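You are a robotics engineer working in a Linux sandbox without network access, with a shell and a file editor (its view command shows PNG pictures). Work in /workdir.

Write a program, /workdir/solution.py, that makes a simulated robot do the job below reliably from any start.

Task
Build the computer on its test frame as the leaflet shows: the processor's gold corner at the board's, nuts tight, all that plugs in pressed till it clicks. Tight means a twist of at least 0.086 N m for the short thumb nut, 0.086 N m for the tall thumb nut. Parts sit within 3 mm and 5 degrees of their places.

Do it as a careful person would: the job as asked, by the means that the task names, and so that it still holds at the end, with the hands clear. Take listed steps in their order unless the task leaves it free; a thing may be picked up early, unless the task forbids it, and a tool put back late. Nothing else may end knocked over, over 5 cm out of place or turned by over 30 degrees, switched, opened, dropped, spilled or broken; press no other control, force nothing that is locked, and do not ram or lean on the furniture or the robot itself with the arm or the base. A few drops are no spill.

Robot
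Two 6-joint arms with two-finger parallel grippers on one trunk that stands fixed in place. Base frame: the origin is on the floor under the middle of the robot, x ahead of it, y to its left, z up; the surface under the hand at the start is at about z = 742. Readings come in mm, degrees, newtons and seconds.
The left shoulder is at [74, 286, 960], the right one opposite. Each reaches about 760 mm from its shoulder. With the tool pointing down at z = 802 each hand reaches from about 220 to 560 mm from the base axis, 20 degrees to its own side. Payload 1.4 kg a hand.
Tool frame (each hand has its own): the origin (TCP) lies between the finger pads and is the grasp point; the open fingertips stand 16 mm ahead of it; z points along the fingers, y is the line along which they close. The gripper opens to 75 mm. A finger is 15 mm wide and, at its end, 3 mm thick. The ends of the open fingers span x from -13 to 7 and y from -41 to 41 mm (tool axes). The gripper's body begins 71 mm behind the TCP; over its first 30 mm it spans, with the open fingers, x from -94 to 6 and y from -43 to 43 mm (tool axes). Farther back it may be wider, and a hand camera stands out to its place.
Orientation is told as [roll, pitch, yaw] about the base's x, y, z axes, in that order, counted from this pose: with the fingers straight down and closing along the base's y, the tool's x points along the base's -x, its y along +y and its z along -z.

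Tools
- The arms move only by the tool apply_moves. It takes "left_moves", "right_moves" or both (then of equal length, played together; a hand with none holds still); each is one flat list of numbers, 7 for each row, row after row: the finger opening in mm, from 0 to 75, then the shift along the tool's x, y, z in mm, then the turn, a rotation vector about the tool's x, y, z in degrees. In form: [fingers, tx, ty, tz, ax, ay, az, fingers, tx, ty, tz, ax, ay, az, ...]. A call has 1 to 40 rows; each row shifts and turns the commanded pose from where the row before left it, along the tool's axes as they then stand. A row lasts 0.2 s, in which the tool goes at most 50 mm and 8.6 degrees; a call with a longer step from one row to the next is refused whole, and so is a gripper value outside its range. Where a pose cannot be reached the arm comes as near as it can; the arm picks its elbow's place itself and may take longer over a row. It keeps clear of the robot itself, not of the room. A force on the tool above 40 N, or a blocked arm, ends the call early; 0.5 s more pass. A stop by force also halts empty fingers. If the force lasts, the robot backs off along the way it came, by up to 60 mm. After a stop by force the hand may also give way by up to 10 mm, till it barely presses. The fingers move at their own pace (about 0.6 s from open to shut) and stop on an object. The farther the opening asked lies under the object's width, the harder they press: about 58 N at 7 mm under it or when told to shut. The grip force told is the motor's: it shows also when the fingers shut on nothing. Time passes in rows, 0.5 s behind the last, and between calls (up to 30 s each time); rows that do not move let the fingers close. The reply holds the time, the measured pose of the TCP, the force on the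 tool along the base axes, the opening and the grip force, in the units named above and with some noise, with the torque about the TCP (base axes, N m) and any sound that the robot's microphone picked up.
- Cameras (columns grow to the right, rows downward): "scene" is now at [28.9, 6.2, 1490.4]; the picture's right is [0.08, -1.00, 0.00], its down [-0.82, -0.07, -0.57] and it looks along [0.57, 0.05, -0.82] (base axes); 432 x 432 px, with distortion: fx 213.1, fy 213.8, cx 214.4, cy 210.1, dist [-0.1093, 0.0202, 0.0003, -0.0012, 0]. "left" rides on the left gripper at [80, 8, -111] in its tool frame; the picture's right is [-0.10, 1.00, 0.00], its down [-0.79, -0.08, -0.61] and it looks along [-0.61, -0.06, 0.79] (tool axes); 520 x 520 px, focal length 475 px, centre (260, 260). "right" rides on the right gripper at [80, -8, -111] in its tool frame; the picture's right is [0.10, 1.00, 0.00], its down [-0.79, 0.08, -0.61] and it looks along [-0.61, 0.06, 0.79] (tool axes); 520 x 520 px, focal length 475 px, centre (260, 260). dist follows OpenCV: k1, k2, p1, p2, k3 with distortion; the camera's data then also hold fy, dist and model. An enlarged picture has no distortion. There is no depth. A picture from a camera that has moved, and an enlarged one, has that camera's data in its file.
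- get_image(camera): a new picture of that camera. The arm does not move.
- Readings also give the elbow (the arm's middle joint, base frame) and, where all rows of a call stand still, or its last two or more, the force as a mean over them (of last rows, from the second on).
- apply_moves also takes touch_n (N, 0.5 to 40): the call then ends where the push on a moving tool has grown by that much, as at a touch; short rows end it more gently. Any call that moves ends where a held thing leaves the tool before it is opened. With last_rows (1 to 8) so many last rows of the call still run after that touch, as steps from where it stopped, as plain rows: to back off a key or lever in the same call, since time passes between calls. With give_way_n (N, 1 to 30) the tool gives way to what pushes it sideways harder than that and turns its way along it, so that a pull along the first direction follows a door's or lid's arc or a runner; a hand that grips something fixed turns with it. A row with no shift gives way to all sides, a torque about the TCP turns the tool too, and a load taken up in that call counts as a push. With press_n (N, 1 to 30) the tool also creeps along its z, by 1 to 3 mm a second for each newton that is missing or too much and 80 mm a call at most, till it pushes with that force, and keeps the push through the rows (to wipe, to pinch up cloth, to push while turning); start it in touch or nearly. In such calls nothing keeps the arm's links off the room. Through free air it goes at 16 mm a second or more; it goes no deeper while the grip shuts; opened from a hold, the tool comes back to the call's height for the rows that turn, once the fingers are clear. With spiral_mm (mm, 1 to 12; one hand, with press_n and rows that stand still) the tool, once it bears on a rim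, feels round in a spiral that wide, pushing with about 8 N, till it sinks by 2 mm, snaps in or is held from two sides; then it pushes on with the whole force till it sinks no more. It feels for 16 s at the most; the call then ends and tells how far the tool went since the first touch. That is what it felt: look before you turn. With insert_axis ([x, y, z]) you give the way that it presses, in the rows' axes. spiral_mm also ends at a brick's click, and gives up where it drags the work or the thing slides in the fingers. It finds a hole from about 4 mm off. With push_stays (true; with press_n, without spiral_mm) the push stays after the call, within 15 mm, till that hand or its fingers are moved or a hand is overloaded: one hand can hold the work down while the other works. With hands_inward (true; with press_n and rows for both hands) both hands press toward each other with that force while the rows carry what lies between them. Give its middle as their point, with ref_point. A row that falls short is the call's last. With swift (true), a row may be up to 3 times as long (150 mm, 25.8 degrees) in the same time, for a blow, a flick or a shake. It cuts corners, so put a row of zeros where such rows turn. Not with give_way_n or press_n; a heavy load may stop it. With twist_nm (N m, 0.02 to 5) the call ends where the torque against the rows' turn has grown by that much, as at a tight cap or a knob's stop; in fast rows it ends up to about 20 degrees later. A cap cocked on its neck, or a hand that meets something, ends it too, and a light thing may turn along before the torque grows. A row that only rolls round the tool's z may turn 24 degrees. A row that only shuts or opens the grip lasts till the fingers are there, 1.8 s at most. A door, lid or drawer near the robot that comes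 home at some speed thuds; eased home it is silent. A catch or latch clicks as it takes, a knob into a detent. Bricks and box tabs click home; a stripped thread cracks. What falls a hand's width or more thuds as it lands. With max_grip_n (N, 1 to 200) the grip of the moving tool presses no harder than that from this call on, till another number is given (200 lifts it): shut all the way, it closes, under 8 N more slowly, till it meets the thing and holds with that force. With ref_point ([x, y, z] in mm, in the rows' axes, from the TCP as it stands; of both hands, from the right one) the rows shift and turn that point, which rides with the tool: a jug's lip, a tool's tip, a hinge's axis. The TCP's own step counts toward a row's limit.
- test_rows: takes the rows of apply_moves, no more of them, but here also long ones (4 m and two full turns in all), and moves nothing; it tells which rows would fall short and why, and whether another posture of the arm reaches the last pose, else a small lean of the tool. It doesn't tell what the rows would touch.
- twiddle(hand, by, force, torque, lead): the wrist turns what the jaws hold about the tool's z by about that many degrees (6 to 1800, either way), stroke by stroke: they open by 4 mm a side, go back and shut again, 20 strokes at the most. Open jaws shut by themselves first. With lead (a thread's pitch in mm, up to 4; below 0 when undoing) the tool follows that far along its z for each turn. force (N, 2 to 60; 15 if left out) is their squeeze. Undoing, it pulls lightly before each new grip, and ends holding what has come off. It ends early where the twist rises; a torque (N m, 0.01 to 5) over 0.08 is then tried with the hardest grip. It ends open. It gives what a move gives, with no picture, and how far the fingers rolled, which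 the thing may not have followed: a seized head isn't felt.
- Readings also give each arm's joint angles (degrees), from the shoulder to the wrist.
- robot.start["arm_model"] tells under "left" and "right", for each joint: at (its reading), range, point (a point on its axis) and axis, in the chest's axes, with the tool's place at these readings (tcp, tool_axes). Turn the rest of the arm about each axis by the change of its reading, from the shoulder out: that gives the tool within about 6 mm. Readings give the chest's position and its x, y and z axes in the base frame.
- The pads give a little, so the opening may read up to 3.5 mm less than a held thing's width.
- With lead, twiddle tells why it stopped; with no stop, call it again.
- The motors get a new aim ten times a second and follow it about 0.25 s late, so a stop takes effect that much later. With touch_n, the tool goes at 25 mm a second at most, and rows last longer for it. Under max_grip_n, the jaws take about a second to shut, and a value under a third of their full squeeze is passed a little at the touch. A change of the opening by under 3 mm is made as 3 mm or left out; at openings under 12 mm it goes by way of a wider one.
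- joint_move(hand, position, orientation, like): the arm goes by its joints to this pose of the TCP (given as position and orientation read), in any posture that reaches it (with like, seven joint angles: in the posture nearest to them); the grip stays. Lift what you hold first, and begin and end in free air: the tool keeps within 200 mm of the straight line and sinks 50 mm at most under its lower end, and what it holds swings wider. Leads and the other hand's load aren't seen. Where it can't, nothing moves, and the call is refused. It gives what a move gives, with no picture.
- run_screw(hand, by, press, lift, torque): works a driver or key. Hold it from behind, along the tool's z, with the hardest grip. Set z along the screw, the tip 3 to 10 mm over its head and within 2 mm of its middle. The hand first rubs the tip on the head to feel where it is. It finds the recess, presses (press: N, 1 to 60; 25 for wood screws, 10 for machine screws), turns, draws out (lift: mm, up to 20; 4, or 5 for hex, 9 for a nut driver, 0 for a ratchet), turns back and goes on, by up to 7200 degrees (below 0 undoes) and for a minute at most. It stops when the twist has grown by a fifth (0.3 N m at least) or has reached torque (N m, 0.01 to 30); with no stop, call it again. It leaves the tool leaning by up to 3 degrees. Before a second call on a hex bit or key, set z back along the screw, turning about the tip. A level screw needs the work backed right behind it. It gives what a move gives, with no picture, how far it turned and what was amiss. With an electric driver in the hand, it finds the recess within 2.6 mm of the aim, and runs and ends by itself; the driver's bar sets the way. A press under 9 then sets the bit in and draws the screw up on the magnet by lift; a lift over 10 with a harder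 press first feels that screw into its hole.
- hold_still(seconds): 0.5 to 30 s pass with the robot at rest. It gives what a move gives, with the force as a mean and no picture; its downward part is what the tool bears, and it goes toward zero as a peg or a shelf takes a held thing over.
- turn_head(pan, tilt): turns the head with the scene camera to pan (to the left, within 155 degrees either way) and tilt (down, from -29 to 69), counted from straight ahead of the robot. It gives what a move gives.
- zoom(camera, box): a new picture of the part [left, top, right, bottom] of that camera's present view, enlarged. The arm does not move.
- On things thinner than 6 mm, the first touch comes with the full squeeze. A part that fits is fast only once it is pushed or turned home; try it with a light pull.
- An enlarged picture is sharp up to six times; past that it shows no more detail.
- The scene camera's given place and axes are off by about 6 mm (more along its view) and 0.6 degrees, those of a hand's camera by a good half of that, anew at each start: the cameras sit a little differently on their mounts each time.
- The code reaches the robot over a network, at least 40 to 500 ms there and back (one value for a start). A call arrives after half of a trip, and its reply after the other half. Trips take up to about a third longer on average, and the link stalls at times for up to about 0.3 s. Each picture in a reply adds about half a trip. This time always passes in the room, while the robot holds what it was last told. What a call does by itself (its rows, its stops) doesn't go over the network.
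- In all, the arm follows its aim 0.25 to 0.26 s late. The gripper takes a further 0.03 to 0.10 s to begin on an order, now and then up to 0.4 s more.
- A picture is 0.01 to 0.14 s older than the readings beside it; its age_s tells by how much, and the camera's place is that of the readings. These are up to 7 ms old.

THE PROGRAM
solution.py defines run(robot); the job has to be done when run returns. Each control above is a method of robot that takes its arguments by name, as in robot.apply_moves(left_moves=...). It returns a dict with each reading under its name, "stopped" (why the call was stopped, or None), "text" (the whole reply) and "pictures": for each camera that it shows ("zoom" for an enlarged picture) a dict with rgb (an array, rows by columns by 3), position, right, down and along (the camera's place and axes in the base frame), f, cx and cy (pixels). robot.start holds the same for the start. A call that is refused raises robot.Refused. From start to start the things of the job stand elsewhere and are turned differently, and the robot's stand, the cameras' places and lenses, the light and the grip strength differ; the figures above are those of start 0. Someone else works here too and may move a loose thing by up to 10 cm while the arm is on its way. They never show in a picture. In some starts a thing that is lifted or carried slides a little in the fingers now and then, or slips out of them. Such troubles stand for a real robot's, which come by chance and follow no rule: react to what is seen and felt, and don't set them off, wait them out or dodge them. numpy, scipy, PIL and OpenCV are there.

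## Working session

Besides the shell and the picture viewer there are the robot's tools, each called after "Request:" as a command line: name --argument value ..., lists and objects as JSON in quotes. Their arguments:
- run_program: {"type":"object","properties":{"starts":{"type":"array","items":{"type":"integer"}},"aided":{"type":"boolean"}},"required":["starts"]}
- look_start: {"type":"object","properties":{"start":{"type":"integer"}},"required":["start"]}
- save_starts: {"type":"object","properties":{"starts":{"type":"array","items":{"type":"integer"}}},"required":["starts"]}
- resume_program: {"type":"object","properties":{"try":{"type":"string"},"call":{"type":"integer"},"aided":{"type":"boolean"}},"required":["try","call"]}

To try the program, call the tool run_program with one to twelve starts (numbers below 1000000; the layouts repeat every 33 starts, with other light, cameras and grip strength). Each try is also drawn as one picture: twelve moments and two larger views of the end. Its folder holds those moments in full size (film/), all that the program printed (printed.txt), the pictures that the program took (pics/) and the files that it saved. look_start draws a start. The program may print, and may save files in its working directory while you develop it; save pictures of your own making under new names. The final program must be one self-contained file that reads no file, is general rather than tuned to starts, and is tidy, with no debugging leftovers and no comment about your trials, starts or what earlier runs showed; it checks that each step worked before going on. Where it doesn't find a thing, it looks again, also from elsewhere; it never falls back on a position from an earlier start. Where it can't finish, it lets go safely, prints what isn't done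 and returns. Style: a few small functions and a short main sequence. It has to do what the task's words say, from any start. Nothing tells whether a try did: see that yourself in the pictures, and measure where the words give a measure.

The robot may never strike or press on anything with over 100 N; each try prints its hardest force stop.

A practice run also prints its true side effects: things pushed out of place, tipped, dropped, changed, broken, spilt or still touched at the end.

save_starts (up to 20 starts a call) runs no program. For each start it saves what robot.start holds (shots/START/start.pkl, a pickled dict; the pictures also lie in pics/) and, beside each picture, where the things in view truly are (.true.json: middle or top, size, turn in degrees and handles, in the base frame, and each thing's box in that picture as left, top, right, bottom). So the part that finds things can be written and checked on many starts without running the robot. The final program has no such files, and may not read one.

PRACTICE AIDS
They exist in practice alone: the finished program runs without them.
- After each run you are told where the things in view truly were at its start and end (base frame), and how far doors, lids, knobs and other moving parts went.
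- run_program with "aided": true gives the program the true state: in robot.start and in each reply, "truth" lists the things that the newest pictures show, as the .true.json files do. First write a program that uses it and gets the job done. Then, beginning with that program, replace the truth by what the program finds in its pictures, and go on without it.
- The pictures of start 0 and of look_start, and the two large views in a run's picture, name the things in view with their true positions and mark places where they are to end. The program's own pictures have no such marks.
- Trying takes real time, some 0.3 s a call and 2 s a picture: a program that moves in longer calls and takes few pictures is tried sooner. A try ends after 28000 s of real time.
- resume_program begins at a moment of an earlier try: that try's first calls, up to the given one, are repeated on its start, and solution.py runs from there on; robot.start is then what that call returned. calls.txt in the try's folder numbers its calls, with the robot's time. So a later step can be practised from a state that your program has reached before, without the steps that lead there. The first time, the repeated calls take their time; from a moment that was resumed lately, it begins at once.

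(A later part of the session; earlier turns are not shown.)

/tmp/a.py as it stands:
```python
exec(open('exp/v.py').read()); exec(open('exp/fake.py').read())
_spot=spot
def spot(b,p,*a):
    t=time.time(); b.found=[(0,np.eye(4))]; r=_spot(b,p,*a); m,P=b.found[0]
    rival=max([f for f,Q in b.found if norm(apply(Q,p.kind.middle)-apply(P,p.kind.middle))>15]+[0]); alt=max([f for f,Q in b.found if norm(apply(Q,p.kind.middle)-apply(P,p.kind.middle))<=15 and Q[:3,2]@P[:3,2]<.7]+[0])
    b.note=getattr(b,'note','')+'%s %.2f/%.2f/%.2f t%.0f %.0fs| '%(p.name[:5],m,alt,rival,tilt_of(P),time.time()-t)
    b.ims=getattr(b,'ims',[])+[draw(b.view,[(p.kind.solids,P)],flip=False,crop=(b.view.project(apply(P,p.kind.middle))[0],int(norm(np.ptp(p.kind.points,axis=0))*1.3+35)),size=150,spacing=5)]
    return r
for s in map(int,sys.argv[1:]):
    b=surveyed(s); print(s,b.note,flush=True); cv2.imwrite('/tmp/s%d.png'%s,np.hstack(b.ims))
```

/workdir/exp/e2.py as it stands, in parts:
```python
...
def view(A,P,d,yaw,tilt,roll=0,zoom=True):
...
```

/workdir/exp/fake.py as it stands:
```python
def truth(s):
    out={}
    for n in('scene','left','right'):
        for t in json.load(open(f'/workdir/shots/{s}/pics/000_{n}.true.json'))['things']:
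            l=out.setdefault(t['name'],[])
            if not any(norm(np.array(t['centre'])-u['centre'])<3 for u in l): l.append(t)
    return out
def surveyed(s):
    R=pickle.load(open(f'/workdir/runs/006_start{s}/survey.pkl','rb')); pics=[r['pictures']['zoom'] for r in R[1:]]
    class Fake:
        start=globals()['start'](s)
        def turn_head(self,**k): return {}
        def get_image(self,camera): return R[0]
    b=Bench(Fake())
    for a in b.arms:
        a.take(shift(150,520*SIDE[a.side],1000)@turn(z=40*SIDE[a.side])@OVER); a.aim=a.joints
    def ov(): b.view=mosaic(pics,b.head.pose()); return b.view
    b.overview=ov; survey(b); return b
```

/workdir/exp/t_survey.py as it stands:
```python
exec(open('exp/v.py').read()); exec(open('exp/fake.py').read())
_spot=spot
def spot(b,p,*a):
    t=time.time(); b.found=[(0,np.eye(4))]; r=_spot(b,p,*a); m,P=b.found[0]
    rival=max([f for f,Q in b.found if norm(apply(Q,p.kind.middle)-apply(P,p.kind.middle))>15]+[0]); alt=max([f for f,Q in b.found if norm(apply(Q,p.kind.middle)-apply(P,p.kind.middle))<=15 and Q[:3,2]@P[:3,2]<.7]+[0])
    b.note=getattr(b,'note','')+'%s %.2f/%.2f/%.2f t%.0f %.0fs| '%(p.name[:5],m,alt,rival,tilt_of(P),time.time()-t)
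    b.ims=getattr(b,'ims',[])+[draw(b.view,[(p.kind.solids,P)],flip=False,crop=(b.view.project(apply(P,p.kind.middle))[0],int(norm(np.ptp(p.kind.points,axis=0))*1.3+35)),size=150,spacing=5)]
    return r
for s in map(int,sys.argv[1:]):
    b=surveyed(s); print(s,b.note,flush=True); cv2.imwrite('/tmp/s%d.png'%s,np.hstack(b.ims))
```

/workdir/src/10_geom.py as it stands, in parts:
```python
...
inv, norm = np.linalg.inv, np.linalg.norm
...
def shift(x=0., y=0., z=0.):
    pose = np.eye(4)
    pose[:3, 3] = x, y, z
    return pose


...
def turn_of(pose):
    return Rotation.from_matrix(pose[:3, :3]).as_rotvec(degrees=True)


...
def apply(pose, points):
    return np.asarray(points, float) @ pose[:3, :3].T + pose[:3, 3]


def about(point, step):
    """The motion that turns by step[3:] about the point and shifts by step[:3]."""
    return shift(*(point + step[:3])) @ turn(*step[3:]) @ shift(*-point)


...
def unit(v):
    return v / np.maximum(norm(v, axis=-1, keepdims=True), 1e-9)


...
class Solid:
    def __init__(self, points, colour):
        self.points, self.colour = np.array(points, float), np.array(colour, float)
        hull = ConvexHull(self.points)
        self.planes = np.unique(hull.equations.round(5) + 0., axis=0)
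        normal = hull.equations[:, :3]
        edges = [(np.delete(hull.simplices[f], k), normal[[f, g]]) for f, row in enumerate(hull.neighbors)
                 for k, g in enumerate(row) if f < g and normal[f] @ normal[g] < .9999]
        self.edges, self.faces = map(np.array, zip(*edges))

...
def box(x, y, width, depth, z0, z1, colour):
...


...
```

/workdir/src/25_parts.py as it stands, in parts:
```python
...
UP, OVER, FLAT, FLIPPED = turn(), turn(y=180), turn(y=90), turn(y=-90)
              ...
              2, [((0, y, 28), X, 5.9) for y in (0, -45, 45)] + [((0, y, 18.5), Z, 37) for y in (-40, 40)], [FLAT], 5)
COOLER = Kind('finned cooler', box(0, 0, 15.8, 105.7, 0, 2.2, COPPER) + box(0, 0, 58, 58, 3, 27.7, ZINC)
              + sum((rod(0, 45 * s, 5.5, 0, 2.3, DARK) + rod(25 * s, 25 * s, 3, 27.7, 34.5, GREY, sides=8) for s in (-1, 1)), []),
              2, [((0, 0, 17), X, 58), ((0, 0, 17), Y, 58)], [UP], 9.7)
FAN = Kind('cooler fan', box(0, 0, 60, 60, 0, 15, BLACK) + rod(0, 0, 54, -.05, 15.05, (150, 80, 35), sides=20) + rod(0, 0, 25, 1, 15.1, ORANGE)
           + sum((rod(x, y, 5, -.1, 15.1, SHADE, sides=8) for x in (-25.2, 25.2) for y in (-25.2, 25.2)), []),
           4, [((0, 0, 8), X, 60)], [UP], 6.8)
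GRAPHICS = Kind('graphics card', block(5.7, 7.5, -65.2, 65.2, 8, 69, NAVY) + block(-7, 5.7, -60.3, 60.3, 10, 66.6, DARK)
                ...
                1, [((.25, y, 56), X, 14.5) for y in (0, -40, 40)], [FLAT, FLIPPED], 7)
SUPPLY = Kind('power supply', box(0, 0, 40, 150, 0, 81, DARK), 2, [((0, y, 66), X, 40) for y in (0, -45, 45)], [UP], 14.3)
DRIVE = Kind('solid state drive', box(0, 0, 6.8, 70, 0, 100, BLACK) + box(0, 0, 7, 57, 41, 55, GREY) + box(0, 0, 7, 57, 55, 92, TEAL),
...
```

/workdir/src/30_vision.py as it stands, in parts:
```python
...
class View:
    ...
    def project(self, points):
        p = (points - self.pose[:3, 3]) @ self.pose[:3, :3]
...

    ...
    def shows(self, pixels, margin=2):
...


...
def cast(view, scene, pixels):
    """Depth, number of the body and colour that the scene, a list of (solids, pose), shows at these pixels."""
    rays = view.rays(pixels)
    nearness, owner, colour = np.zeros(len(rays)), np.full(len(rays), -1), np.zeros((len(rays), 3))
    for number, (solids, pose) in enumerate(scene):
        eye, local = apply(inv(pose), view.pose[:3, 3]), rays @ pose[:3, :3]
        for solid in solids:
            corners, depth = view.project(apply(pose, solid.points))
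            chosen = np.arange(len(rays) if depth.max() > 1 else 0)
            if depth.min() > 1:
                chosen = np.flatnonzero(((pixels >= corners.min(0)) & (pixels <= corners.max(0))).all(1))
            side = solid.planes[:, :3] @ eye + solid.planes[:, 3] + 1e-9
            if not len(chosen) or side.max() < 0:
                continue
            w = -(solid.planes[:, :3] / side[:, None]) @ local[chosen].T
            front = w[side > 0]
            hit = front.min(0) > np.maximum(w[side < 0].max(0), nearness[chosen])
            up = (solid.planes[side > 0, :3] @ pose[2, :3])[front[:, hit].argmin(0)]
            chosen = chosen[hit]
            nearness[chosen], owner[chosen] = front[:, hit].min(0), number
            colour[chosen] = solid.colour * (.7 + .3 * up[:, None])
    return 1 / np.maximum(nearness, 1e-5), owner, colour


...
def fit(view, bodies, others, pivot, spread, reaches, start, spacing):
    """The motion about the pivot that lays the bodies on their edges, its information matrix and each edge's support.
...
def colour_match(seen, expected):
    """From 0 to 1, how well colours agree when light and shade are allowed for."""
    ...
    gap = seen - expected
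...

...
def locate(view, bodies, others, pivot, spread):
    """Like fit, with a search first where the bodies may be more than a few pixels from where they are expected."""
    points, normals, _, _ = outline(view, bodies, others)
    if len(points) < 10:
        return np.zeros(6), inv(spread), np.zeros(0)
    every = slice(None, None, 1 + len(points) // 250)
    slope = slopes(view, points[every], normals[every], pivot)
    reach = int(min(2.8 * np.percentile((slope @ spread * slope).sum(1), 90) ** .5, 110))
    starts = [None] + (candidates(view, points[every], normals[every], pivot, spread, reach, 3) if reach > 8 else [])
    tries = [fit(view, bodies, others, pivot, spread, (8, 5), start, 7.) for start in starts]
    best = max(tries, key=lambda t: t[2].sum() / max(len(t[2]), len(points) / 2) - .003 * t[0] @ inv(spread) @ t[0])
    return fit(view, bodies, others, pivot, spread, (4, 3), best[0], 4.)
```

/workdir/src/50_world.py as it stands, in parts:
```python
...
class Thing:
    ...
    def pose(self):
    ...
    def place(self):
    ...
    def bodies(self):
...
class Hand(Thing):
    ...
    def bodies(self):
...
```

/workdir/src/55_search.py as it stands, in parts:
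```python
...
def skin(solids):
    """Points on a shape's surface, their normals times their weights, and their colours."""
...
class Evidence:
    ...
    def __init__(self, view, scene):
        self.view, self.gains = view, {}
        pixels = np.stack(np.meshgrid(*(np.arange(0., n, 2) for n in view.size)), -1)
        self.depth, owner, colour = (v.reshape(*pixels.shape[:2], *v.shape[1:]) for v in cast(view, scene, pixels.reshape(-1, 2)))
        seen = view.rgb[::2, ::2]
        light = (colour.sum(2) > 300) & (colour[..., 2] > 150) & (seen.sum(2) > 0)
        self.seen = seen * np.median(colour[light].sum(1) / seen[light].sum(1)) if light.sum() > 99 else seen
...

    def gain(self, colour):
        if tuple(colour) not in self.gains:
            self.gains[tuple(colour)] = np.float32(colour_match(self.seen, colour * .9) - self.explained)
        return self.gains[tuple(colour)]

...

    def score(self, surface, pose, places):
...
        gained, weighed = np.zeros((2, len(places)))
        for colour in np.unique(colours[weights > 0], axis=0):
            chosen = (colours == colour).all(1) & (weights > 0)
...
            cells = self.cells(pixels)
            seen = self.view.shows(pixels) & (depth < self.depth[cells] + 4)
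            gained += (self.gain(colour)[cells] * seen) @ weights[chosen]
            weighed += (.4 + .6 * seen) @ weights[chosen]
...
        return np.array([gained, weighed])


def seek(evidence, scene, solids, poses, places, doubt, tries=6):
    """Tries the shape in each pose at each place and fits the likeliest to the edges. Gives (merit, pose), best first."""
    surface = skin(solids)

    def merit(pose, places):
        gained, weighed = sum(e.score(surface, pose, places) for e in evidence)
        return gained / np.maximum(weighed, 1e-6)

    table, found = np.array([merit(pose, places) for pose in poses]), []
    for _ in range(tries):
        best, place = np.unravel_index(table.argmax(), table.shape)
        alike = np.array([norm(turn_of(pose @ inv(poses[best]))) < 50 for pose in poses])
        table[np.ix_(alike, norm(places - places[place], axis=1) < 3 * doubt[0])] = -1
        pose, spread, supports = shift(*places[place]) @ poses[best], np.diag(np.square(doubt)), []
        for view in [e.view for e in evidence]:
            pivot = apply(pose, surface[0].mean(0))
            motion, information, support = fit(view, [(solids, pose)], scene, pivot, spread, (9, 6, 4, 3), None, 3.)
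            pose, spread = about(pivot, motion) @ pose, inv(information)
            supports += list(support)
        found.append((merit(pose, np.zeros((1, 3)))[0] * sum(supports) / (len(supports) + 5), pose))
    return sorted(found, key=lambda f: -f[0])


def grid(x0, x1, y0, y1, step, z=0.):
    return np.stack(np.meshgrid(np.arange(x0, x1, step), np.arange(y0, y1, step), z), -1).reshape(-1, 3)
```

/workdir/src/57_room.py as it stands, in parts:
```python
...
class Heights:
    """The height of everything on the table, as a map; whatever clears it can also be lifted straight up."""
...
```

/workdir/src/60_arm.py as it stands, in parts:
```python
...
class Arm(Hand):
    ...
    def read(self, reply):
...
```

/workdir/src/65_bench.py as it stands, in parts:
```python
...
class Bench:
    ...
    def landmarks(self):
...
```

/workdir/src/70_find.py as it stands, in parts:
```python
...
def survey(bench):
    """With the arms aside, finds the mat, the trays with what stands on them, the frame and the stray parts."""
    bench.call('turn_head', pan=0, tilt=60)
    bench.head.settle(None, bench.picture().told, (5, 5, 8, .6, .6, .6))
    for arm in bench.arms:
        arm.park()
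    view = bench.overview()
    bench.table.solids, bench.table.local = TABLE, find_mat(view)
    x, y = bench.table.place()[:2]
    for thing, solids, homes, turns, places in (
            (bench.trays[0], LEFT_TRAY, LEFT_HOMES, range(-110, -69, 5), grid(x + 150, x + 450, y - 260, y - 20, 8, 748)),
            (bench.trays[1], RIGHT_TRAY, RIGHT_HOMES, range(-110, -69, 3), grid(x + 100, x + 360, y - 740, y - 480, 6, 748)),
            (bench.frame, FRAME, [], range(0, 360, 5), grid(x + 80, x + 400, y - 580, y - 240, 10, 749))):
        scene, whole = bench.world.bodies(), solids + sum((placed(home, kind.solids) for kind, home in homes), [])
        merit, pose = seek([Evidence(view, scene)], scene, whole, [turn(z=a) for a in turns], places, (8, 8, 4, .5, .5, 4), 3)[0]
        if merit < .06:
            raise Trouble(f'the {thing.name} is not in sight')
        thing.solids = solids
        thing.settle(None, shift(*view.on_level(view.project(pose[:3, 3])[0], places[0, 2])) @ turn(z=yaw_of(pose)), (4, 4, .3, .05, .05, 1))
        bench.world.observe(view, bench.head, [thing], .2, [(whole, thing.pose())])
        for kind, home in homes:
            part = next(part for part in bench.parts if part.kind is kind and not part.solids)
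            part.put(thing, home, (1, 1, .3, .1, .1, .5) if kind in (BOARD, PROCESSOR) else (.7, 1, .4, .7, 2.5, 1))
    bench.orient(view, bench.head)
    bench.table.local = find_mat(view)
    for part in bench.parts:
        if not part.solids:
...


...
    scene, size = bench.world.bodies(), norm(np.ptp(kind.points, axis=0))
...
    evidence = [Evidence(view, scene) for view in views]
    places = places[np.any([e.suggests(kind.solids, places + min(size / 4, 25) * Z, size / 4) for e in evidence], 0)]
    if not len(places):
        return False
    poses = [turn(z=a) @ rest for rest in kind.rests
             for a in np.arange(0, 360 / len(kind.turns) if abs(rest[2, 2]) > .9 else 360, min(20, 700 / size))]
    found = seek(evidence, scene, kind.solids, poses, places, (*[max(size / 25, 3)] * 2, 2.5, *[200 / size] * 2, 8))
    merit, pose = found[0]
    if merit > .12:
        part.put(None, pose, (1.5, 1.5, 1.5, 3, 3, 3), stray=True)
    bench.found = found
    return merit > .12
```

View /tmp/m.png

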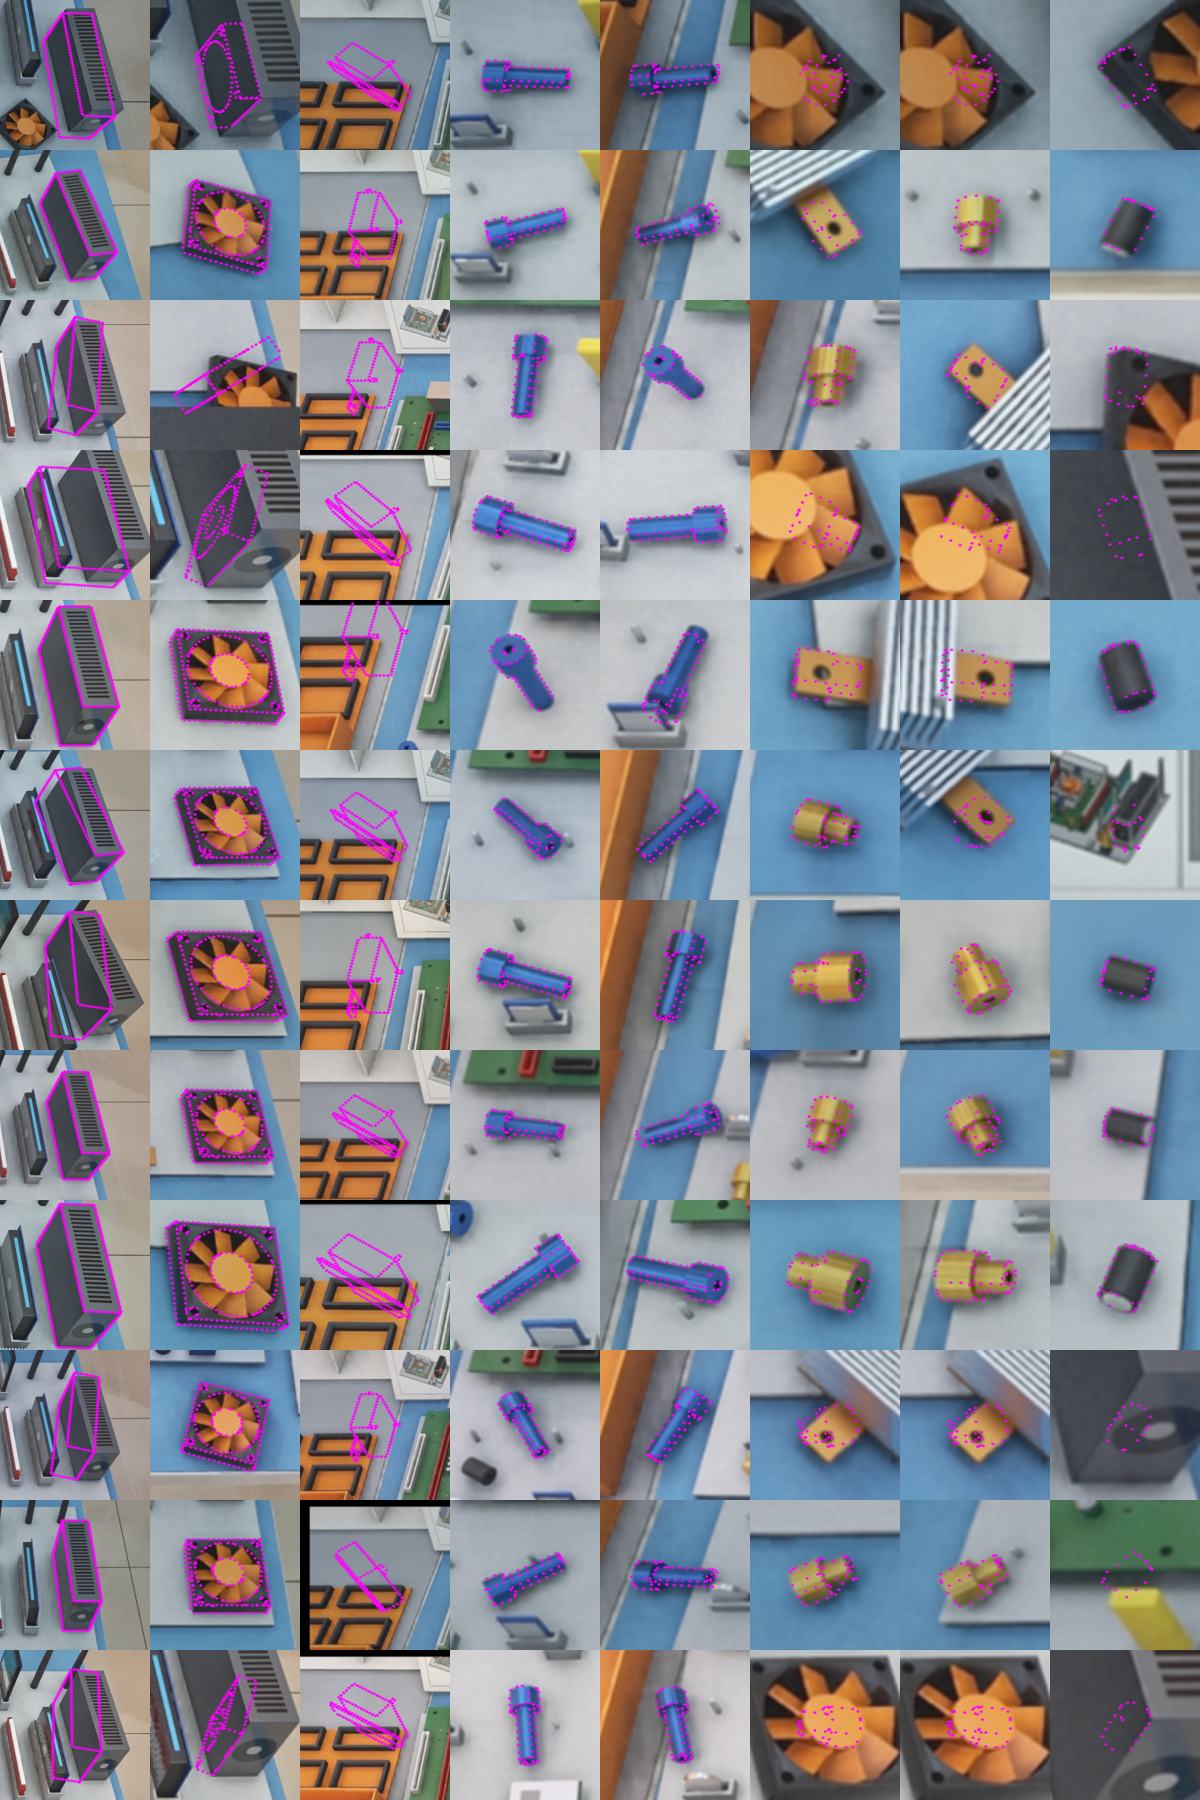

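```bash
cd /workdir; python - <<'E'
s=open('/workdir/src/55_search.py').read()
s=s.replace("self.explained = np.where((owner < 0) | (seen.sum(2) == 0), 1, colour_match(self.seen, colour))",
"self.explained = np.where(seen.sum(2) == 0, 1, np.where(owner < 0, .5, colour_match(self.seen, colour)))\n        self.explained = np.minimum(self.explained, cv2.blur(cv2.erode(self.explained, np.ones((2, 2))), (2, 2)))")
a=s.index('    def score(self'); b=s.index('def seek')
s=s[:a]+'''    def score(self, surface, pose, places):
        """The gain on the surface, less what is left of its colours just outside, and the weight in sight; for each place."""
        points, normals, colours = apply(pose, surface[0]), surface[1] @ pose[:3, :3].T, surface[2]
        sight = unit(self.view.pose[:3, 3] - places.mean(0) - pose[:3, 3])
        across = np.linalg.svd(sight[None])[2][1:]
        rim = ConvexHull(points @ across.T).vertices
        outside = points[rim] + 3.5 * unit((points[rim] - points.mean(0)) @ across.T) @ across
        weights = (normals @ sight).clip(0)
        gained, weighed = np.zeros((2, len(places)))
        for colour in np.unique(colours[weights > 0], axis=0):
            chosen = (colours == colour).all(1) & (weights > 0)
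            pixels, depth = self.view.project(places[:, None] + points[chosen])
            cells = self.cells(pixels)
            seen = self.view.shows(pixels) & (depth < self.depth[cells] + 4)
            gained += (self.gain(colour)[cells] * seen) @ weights[chosen]
            weighed += (.4 + .6 * seen) @ weights[chosen]
            left = self.gain(colour)[self.cells(self.view.project(places[:, None] + outside)[0])].clip(0).mean(1)
            gained -= left * weights[chosen].sum()
        return np.array([gained, weighed])


'''+s[b:]
open('/workdir/src/55_search.py','w').write(s)
s=open('/workdir/src/70_find.py').read()
s=s.replace("spot(bench, part, [view], on_mat(bench))","spot(bench, part, [view])")
a=s.index('def on_mat'); b=s.index('    evidence = ')
s=s[:a]+'''def spot(bench, part, views, near=None, within=0):
    """Searches the views for a part that lies or stands on the mat, or near a point. Tells whether it is found."""
    kind, part.solids, (x, y, _) = part.kind, None, bench.table.place()
    scene, size = bench.world.bodies(), norm(np.ptp(kind.points, axis=0))
    places = grid(x, x + MAT_DEPTH, y - MAT_WIDTH, y + 18, max(size / 18, 3))
    places = places if near is None else places[norm((places - near)[:, :2], axis=1) < within]
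    places[:, 2] = Heights([body for thing in bench.landmarks() for body in thing.bodies()]).at(places, -9).clip(TABLE_TOP)
'''+s[b:]
s=s.replace("(3, 3, 2.5, *[200 / size] * 2, 8))","(*[max(size / 25, 3)] * 2, 2.5, *[200 / size] * 2, 8))")
open('/workdir/src/70_find.py','w').write(s)
s=open('/workdir/src/25_parts.py').read()
s=s.replace("[UP, FLAT], 9.7","[UP], 9.7").replace("[UP, FLAT], 6.8","[UP], 6.8").replace("[UP, FLAT], 14.3","[UP], 14.3")
open('/workdir/src/25_parts.py','w').write(s)
E
cp /tmp/a.py exp/t_survey.py; cat > exp/t_survey.sh <<'E'
cd /workdir; export OMP_NUM_THREADS=1 OPENBLAS_NUM_THREADS=1
python exp/t_survey.py 0 1 2 3 4 5 > /tmp/o1 & python exp/t_survey.py 6 7 8 9 10 11 > /tmp/o2; wait; cat /tmp/o1 /tmp/o2; rm -f /tmp/m.png; python -c "
import cv2,numpy as np
I=[cv2.resize(cv2.imread('/tmp/s%d.png'%s),None,fx=.8,fy=.8,interpolation=cv2.INTER_AREA) for s in range(12)]; cv2.imwrite('/tmp/m.png',np.hstack([np.vstack(I[:6]),np.vstack(I[6:])]))"
E
bash exp/t_survey.sh
```

```text
0 power 0.11/0.00/0.06 t0 3s| coole 0.36/0.00/0.04 t1 2s| finne 0.20/0.00/0.01 t1 4s| tall  0.36/0.17/0.21 t85 4s| tall  0.21/0.11/0.00 t84 4s| short 0.31/0.10/0.12 t89 3s| short 0.22/0.12/0.03 t178 3s| beepe 0.25/0.14/0.14 t86 3s| 
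1 power 0.56/0.00/0.09 t0 3s| coole 0.29/0.00/0.00 t0 2s| finne 0.01/0.00/0.00 t0 5s| tall  0.39/0.15/0.13 t85 3s| tall  0.13/0.05/0.00 t84 3s| short 0.26/0.03/0.13 t90 3s| short 0.13/0.10/0.00 t91 3s| beepe 0.40/0.19/0.05 t85 3s| 
2 power 0.46/0.00/0.07 t0 3s| coole 0.19/0.00/0.02 t1 2s| finne 0.03/0.00/0.03 t0 5s| tall  0.38/0.00/0.37 t0 3s| tall  0.37/0.15/0.03 t85 3s| short 0.24/0.11/0.14 t88 3s| short 0.14/0.12/0.00 t89 3s| beepe 0.36/0.20/0.26 t87 3s| 
3 power 0.46/0.00/0.10 t0 3s| coole 0.32/0.00/0.00 t1 2s| finne 0.04/0.00/0.01 t1 4s| tall  0.41/0.19/0.41 t84 3s| tall  0.41/0.13/0.01 t85 3s| short 0.36/0.07/0.28 t89 3s| short 0.28/0.08/0.10 t91 3s| beepe 0.39/0.10/0.07 t88 3s| Traceback (most recent call last):
  File "/workdir/exp/t_survey.py", line 10, in <module>
    b=surveyed(s); print(s,b.note,flush=True); cv2.imwrite('/tmp/s%d.png'%s,np.hstack(b.ims))
  File "<string>", line 18, in surveyed
  File "/workdir/src/70_find.py", line 21, in survey
    raise Trouble(f'the {thing.name} is not in sight')
Trouble: the left tray is not in sight
Traceback (most recent call last):
  File "/workdir/exp/t_survey.py", line 10, in <module>
    b=surveyed(s); print(s,b.note,flush=True); cv2.imwrite('/tmp/s%d.png'%s,np.hstack(b.ims))
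  File "<string>", line 18, in surveyed
  File "/workdir/src/70_find.py", line 21, in survey
    raise Trouble(f'the {thing.name} is not in sight')
Trouble: the right tray is not in sight
```

View /tmp/m.png

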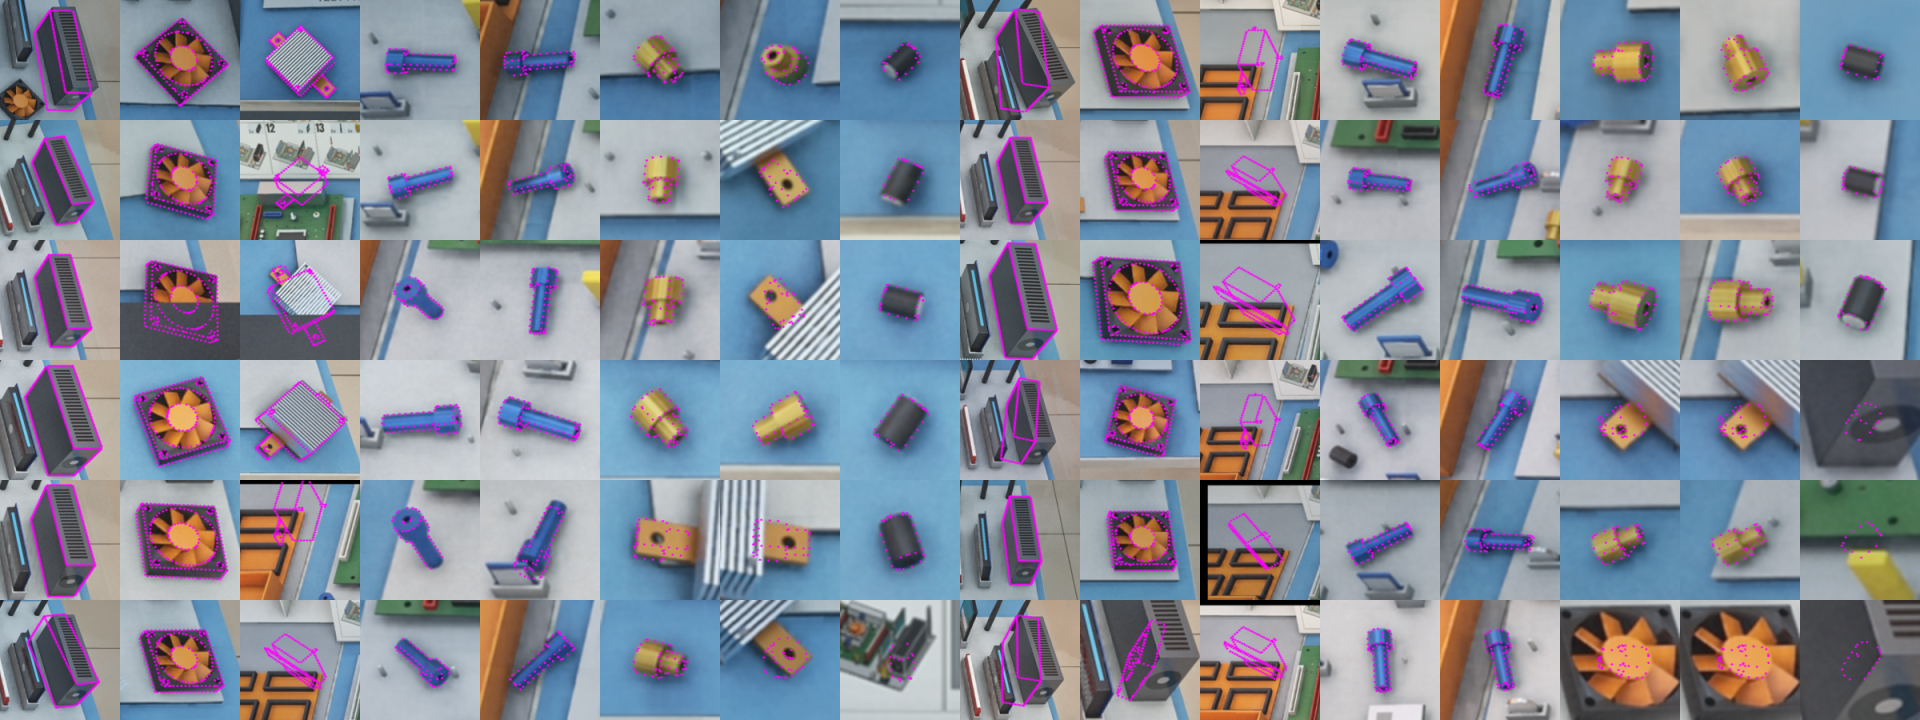

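```bash
cd /workdir; python - <<'E'
s=open('/workdir/src/55_search.py').read()
s=s.replace("        self.explained = np.minimum(self.explained, cv2.blur(cv2.erode(self.explained, np.ones((2, 2))), (2, 2)))",
"        stripe = int(2.5 * view.f / np.median(self.depth[owner >= 0])) | 1\n        self.explained = cv2.morphologyEx(self.explained, cv2.MORPH_OPEN, np.ones((stripe, stripe)))")
s=s.replace("gained -= left * weights[chosen].sum()","gained -= left * weights[chosen].sum() * (np.ptp(points, axis=0).max() < 200)")
a=s.index('def seek'); b=s.index('def grid')
s=s[:a]+'''def seek(evidence, scene, solids, poses, places, doubt, tries=6):
    """Tries the shape in each pose at each place and fits the likeliest to the edges. Gives (merit, pose), best first."""
    surface, found = skin(solids), []
    patch = np.unique(places[:, :2] // 150, axis=0, return_inverse=True)[1]
    patches = [places[patch == k] for k in range(patch.max() + 1)]

    def merit(pose, places):
        gained, weighed = sum(e.score(surface, pose, places) for e in evidence)
        return gained / np.maximum(weighed, 1e-6)

    table, places = np.array([np.concatenate([merit(pose, p) for p in patches]) for pose in poses]), np.concatenate(patches)
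    for _ in range(tries):
        best, place = np.unravel_index(table.argmax(), table.shape)
        alike = np.array([norm(turn_of(pose @ inv(poses[best]))) < 3 * doubt[5] for pose in poses])
        table[np.ix_(alike, norm(places - places[place], axis=1) < 2.5 * doubt[0])] = -1
        pose, spread, supports = shift(*places[place]) @ poses[best], np.diag(np.square(doubt)), []
        for view in [e.view for e in evidence]:
            pivot = apply(pose, surface[0].mean(0))
            motion, information, support = locate(view, [(solids, pose)], scene, pivot, spread)
            pose, spread = about(pivot, motion) @ pose, inv(information)
            supports += list(support)
        found.append((merit(pose, np.zeros((1, 3)))[0] * sum(supports) / (len(supports) + 5), pose))
    return sorted(found, key=lambda f: -f[0])


'''+s[b:]
open('/workdir/src/55_search.py','w').write(s)
s=open('/workdir/src/70_find.py').read()
s=s.replace("(*[max(size / 25, 3)] * 2, 2.5, *[200 / size] * 2, 8))","(*[max(size / 35, 2.5)] * 2, 2, *[max(200 / size, 4 * (size < 150))] * 2, min(15, 500 / size)))")
s=s.replace("(8, 8, 4, .5, .5, 4), 3)","(6, 6, 4, .5, .5, 2.5), 3)")
open('/workdir/src/70_find.py','w').write(s)
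s=open('/workdir/src/25_parts.py').read()
s=s.replace("box(0, 0, 58, 58, 3, 27.7, ZINC)","box(0, 0, 58, 58, 3, 27.7, STEEL)")
open('/workdir/src/25_parts.py','w').write(s)
s=open('/workdir/src/30_vision.py').read()
s=s.replace("tries = [fit(view, bodies, others, pivot, spread, (8, 5), start, 7.) for start in starts]","spacing = np.clip(len(points) / 30, 2.5, 7)\n    tries = [fit(view, bodies, others, pivot, spread, (8, 5), start, spacing) for start in starts]")
s=s.replace("t[2].sum() / max(len(t[2]), len(points) / 2)","t[2].sum() / max(len(t[2]), 3.5 * len(points) / spacing)")
s=s.replace("(4, 3), best[0], 4.)","(4, 3), best[0], min(spacing, 4))")
s=s.replace("    if len(points) < 10:\n        return np.zeros(6), inv(spread), np.zeros(0)","    if len(points) < 6:\n        return np.zeros(6), inv(spread), np.zeros(0)")
s=s.replace('''    for number, (solids, pose) in enumerate(scene):
        eye, local = apply(inv(pose), view.pose[:3, 3]), rays @ pose[:3, :3]
        for solid in solids:
            corners, depth = view.project(apply(pose, solid.points))
            chosen = np.arange(len(rays) if depth.max() > 1 else 0)
            if depth.min() > 1:
                chosen = np.flatnonzero(((pixels >= corners.min(0)) & (pixels <= corners.max(0))).all(1))
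''','''    for number, (solids, pose) in enumerate(scene):
        eye, local = apply(inv(pose), view.pose[:3, 3]), rays @ pose[:3, :3]
        corners, depth = view.project(apply(pose, [solid.box for solid in solids]))
        low, high, cut = corners.min(1), corners.max(1), depth.min(1) <= 1
        overlaps = ((low <= pixels.max(0)) & (high >= pixels.min(0))).all(1)
        for k in np.flatnonzero((depth.max(1) > 1) & (cut | overlaps)):
            solid, (u, v) = solids[k], pixels.T
            chosen = np.flatnonzero(cut[k] | (u >= low[k, 0]) & (u <= high[k, 0]) & (v >= low[k, 1]) & (v <= high[k, 1]))
''')
open('/workdir/src/30_vision.py','w').write(s)
s=open('/workdir/src/10_geom.py').read()
s=s.replace("        hull = ConvexHull(self.points)\n","        self.box = np.array(list(itertools.product(*zip(self.points.min(0), self.points.max(0)))))\n        hull = ConvexHull(self.points)\n")
open('/workdir/src/10_geom.py','w').write(s)
E
rm /tmp/s*.png; bash exp/t_survey.sh
```

```text
0 power 0.41/0.00/0.06 t0 3s| coole 0.36/0.00/0.00 t1 3s| finne 0.21/0.00/0.01 t1 5s| tall  0.38/0.16/0.20 t86 4s| tall  0.20/0.10/0.05 t88 4s| short 0.28/0.12/0.10 t89 4s| short 0.19/0.10/0.06 t179 5s| beepe 0.23/0.12/0.08 t86 2s| 
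1 power 0.57/0.00/0.09 t0 3s| coole 0.29/0.00/0.00 t0 3s| finne 0.01/0.00/0.01 t0 5s| tall  0.41/0.16/0.11 t84 3s| tall  0.11/0.07/0.00 t85 3s| short 0.27/0.00/0.19 t90 3s| short 0.19/0.08/0.00 t93 3s| beepe 0.39/0.34/0.08 t85 3s| 
2 power 0.49/0.00/0.06 t0 3s| coole 0.20/0.00/0.00 t2 3s| finne 0.05/0.00/0.02 t2 5s| tall  0.40/0.00/0.37 t0 3s| tall  0.36/0.14/0.01 t85 3s| short 0.28/0.13/0.13 t88 3s| short 0.13/0.13/0.00 t91 3s| beepe 0.36/0.16/0.23 t86 3s| 
3 power 0.46/0.00/0.09 t0 3s| coole 0.31/0.00/0.00 t1 3s| finne 0.09/0.00/0.00 t1 4s| tall  0.39/0.23/0.39 t85 3s| tall  0.39/0.12/0.03 t84 3s| short 0.35/0.00/0.27 t89 3s| short 0.27/0.00/0.12 t91 3s| beepe 0.39/0.33/0.12 t88 3s| 
4 power 0.52/0.00/0.06 t0 3s| coole 0.30/0.00/0.00 t1 2s| finne 0.06/0.00/0.00 t1 4s| tall  0.42/0.00/0.31 t0 3s| tall  0.31/0.06/0.00 t84 3s| short 0.26/0.00/0.25 t90 3s| short 0.25/0.00/0.16 t89 3s| beepe 0.43/0.39/0.11 t168 3s| 
5 power 0.49/0.00/0.10 t0 3s| coole 0.32/0.00/0.00 t0 3s| finne 0.08/0.00/0.00 t1 4s| tall  0.49/0.12/0.28 t85 3s| tall  0.30/0.16/0.00 t85 3s| short 0.32/0.00/0.29 t89 3s| short 0.29/0.00/0.17 t90 3s| beepe 0.26/0.22/0.06 t169 3s| 
6 power 0.44/0.00/0.14 t0 3s| coole 0.36/0.00/0.00 t0 3s| finne 0.19/0.00/0.03 t7 4s| tall  0.37/0.13/0.20 t85 3s| tall  0.20/0.07/0.01 t84 3s| short 0.43/0.14/0.35 t91 3s| short 0.35/0.14/0.00 t91 3s| beepe 0.44/0.40/0.06 t89 3s| 
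7 power 0.54/0.00/0.06 t0 3s| coole 0.31/0.00/0.00 t1 3s| finne 0.01/0.00/0.00 t1 4s| tall  0.36/0.10/0.15 t84 3s| tall  0.15/0.10/0.03 t85 4s| short 0.32/0.12/0.29 t89 3s| short 0.29/0.05/0.13 t90 3s| beepe 0.36/0.15/0.06 t86 2s| 
8 power 0.55/0.00/0.09 t0 3s| coole 0.36/0.00/0.00 t6 3s| finne 0.09/0.00/0.00 t0 4s| tall  0.49/0.19/0.43 t85 3s| tall  0.44/0.13/0.00 t85 3s| short 0.37/0.00/0.34 t90 3s| short 0.34/0.13/0.10 t90 3s| beepe 0.31/0.28/0.03 t87 3s| 
9 power 0.51/0.00/0.08 t0 3s| coole 0.33/0.00/0.00 t1 3s| finne 0.02/0.00/0.00 t2 5s| tall  0.34/0.10/0.25 t85 3s| tall  0.19/0.13/0.00 t85 3s| short 0.11/0.10/0.11 t86 3s| short 0.11/0.10/0.11 t86 3s| beepe 0.38/0.37/0.12 t167 3s| 
10 power 0.44/0.00/0.05 t0 3s| coole 0.27/0.00/0.00 t0 2s| finne 0.16/0.00/0.00 t0 4s| tall  0.30/0.14/0.22 t84 3s| tall  0.22/0.09/0.00 t92 3s| short 0.25/0.08/0.18 t90 3s| short 0.18/0.08/0.01 t91 3s| beepe 0.21/0.00/0.08 t178 2s| 
11 power 0.54/0.00/0.10 t0 3s| coole 0.34/0.00/0.00 t1 2s| finne 0.08/0.00/0.01 t1 4s| tall  0.37/0.12/0.27 t84 3s| tall  0.27/0.08/0.07 t83 3s| short 0.34/0.00/0.30 t90 3s| short 0.30/0.11/0.15 t91 3s| beepe 0.39/0.14/0.07 t89 3s| 
```

View /tmp/m.png

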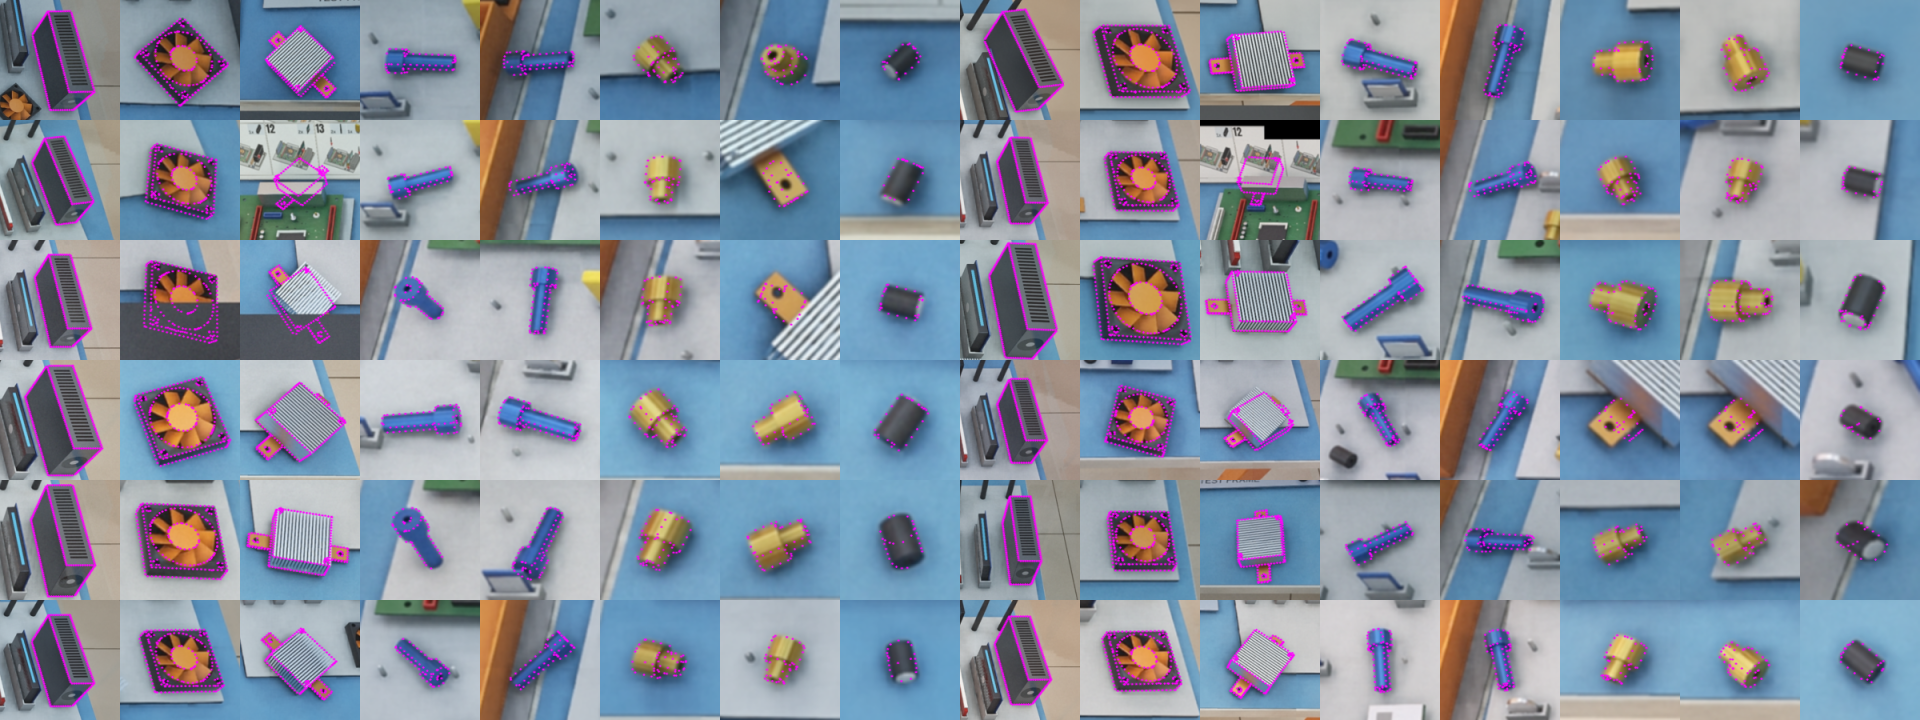

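```bash
cd /workdir; python - <<'E'
s=open('/workdir/src/55_search.py').read()
a=s.index("        stripe = int("); b=s.index("    def gain(")
s=s[:a]+'''        mm, grey = view.f / np.median(self.depth[owner >= 0]), np.log(view.rgb.mean(2) + 25)
        stripes = cv2.GaussianBlur(abs(grey - cv2.GaussianBlur(grey, (0, 0), 1.5 * mm)), (0, 0), 1.5 * mm)[::2, ::2]
        stripes = cv2.morphologyEx(stripes, cv2.MORPH_OPEN, np.ones((int(8 * mm) | 1,) * 2))
        self.explained /= 1 + light * (stripes / .06) ** 4

'''+s[b:]
open('/workdir/src/55_search.py','w').write(s)
E
bash exp/t_survey.sh
```

```text
0 power 0.41/0.00/0.06 t0 3s| coole 0.36/0.00/0.00 t1 2s| finne 0.28/0.00/0.00 t1 4s| tall  0.38/0.17/0.19 t86 3s| tall  0.19/0.10/0.02 t84 3s| short 0.27/0.11/0.09 t89 3s| short 0.19/0.09/0.04 t179 3s| beepe 0.14/0.12/0.08 t176 2s| 
1 power 0.58/0.00/0.09 t0 3s| coole 0.29/0.00/0.00 t0 2s| finne 0.18/0.00/0.00 t1 4s| tall  0.41/0.16/0.10 t84 3s| tall  0.10/0.05/0.00 t82 3s| short 0.26/0.05/0.09 t90 3s| short 0.09/0.07/0.04 t90 2s| beepe 0.39/0.34/0.08 t85 2s| 
2 power 0.50/0.00/0.07 t0 3s| coole 0.20/0.00/0.00 t2 2s| finne 0.22/0.00/0.08 t1 5s| tall  0.39/0.00/0.37 t0 3s| tall  0.37/0.14/0.01 t84 3s| short 0.28/0.13/0.00 t88 3s| short 0.07/0.05/0.05 t3 2s| beepe 0.36/0.16/0.20 t86 3s| 
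3 power 0.47/0.00/0.10 t0 3s| coole 0.31/0.00/0.00 t1 3s| finne 0.20/0.00/0.00 t0 4s| tall  0.39/0.24/0.39 t85 3s| tall  0.39/0.12/0.03 t84 3s| short 0.35/0.12/0.27 t89 3s| short 0.27/0.14/0.05 t91 3s| beepe 0.38/0.33/0.05 t88 3s| 
4 power 0.53/0.00/0.07 t0 3s| coole 0.33/0.00/0.00 t1 3s| finne 0.22/0.00/0.00 t0 4s| tall  0.42/0.00/0.32 t0 3s| tall  0.32/0.06/0.08 t84 3s| short 0.25/0.08/0.25 t89 3s| short 0.25/0.09/0.03 t90 3s| beepe 0.41/0.39/0.10 t168 3s| 
5 power 0.52/0.00/0.11 t0 3s| coole 0.33/0.00/0.00 t0 2s| finne 0.19/0.00/0.03 t1 4s| tall  0.49/0.12/0.29 t85 3s| tall  0.30/0.14/0.00 t85 3s| short 0.32/0.10/0.28 t89 3s| short 0.28/0.05/0.02 t90 3s| beepe 0.29/0.23/0.06 t169 3s| 
6 power 0.45/0.00/0.14 t0 3s| coole 0.35/0.00/0.00 t0 3s| finne 0.25/0.00/0.00 t7 4s| tall  0.36/0.14/0.18 t85 3s| tall  0.18/0.00/0.06 t84 3s| short 0.43/0.15/0.35 t91 3s| short 0.35/0.13/0.00 t91 3s| beepe 0.44/0.40/0.06 t89 3s| 
7 power 0.55/0.00/0.00 t0 3s| coole 0.31/0.00/0.00 t1 2s| finne 0.21/0.00/0.00 t0 4s| tall  0.36/0.10/0.14 t85 3s| tall  0.14/0.09/0.02 t85 3s| short 0.32/0.10/0.28 t89 3s| short 0.28/0.10/0.00 t90 3s| beepe 0.34/0.15/0.06 t87 2s| 
8 power 0.57/0.00/0.09 t0 3s| coole 0.35/0.00/0.00 t6 2s| finne 0.16/0.00/0.04 t3 4s| tall  0.50/0.20/0.43 t85 3s| tall  0.43/0.13/0.03 t84 3s| short 0.36/0.00/0.34 t90 3s| short 0.34/0.13/0.00 t90 3s| beepe 0.26/0.20/0.06 t87 3s| 
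9 power 0.52/0.00/0.08 t0 3s| coole 0.33/0.00/0.00 t1 2s| finne 0.21/0.00/0.00 t1 4s| tall  0.34/0.10/0.25 t85 3s| tall  0.19/0.12/0.00 t85 3s| short 0.17/0.08/0.11 t92 3s| short 0.11/0.08/0.05 t89 2s| beepe 0.38/0.37/0.12 t167 3s| 
10 power 0.46/0.00/0.05 t0 3s| coole 0.27/0.00/0.00 t0 2s| finne 0.27/0.00/0.00 t1 4s| tall  0.30/0.14/0.23 t84 3s| tall  0.23/0.09/0.00 t92 3s| short 0.25/0.08/0.17 t90 3s| short 0.17/0.08/0.02 t91 2s| beepe 0.20/0.00/0.08 t178 2s| 
11 power 0.54/0.00/0.10 t0 3s| coole 0.34/0.00/0.00 t1 3s| finne 0.26/0.00/0.00 t1 4s| tall  0.37/0.13/0.25 t84 3s| tall  0.25/0.10/0.06 t83 3s| short 0.33/0.09/0.30 t90 3s| short 0.30/0.11/0.00 t91 3s| beepe 0.39/0.14/0.07 t89 3s| 
```

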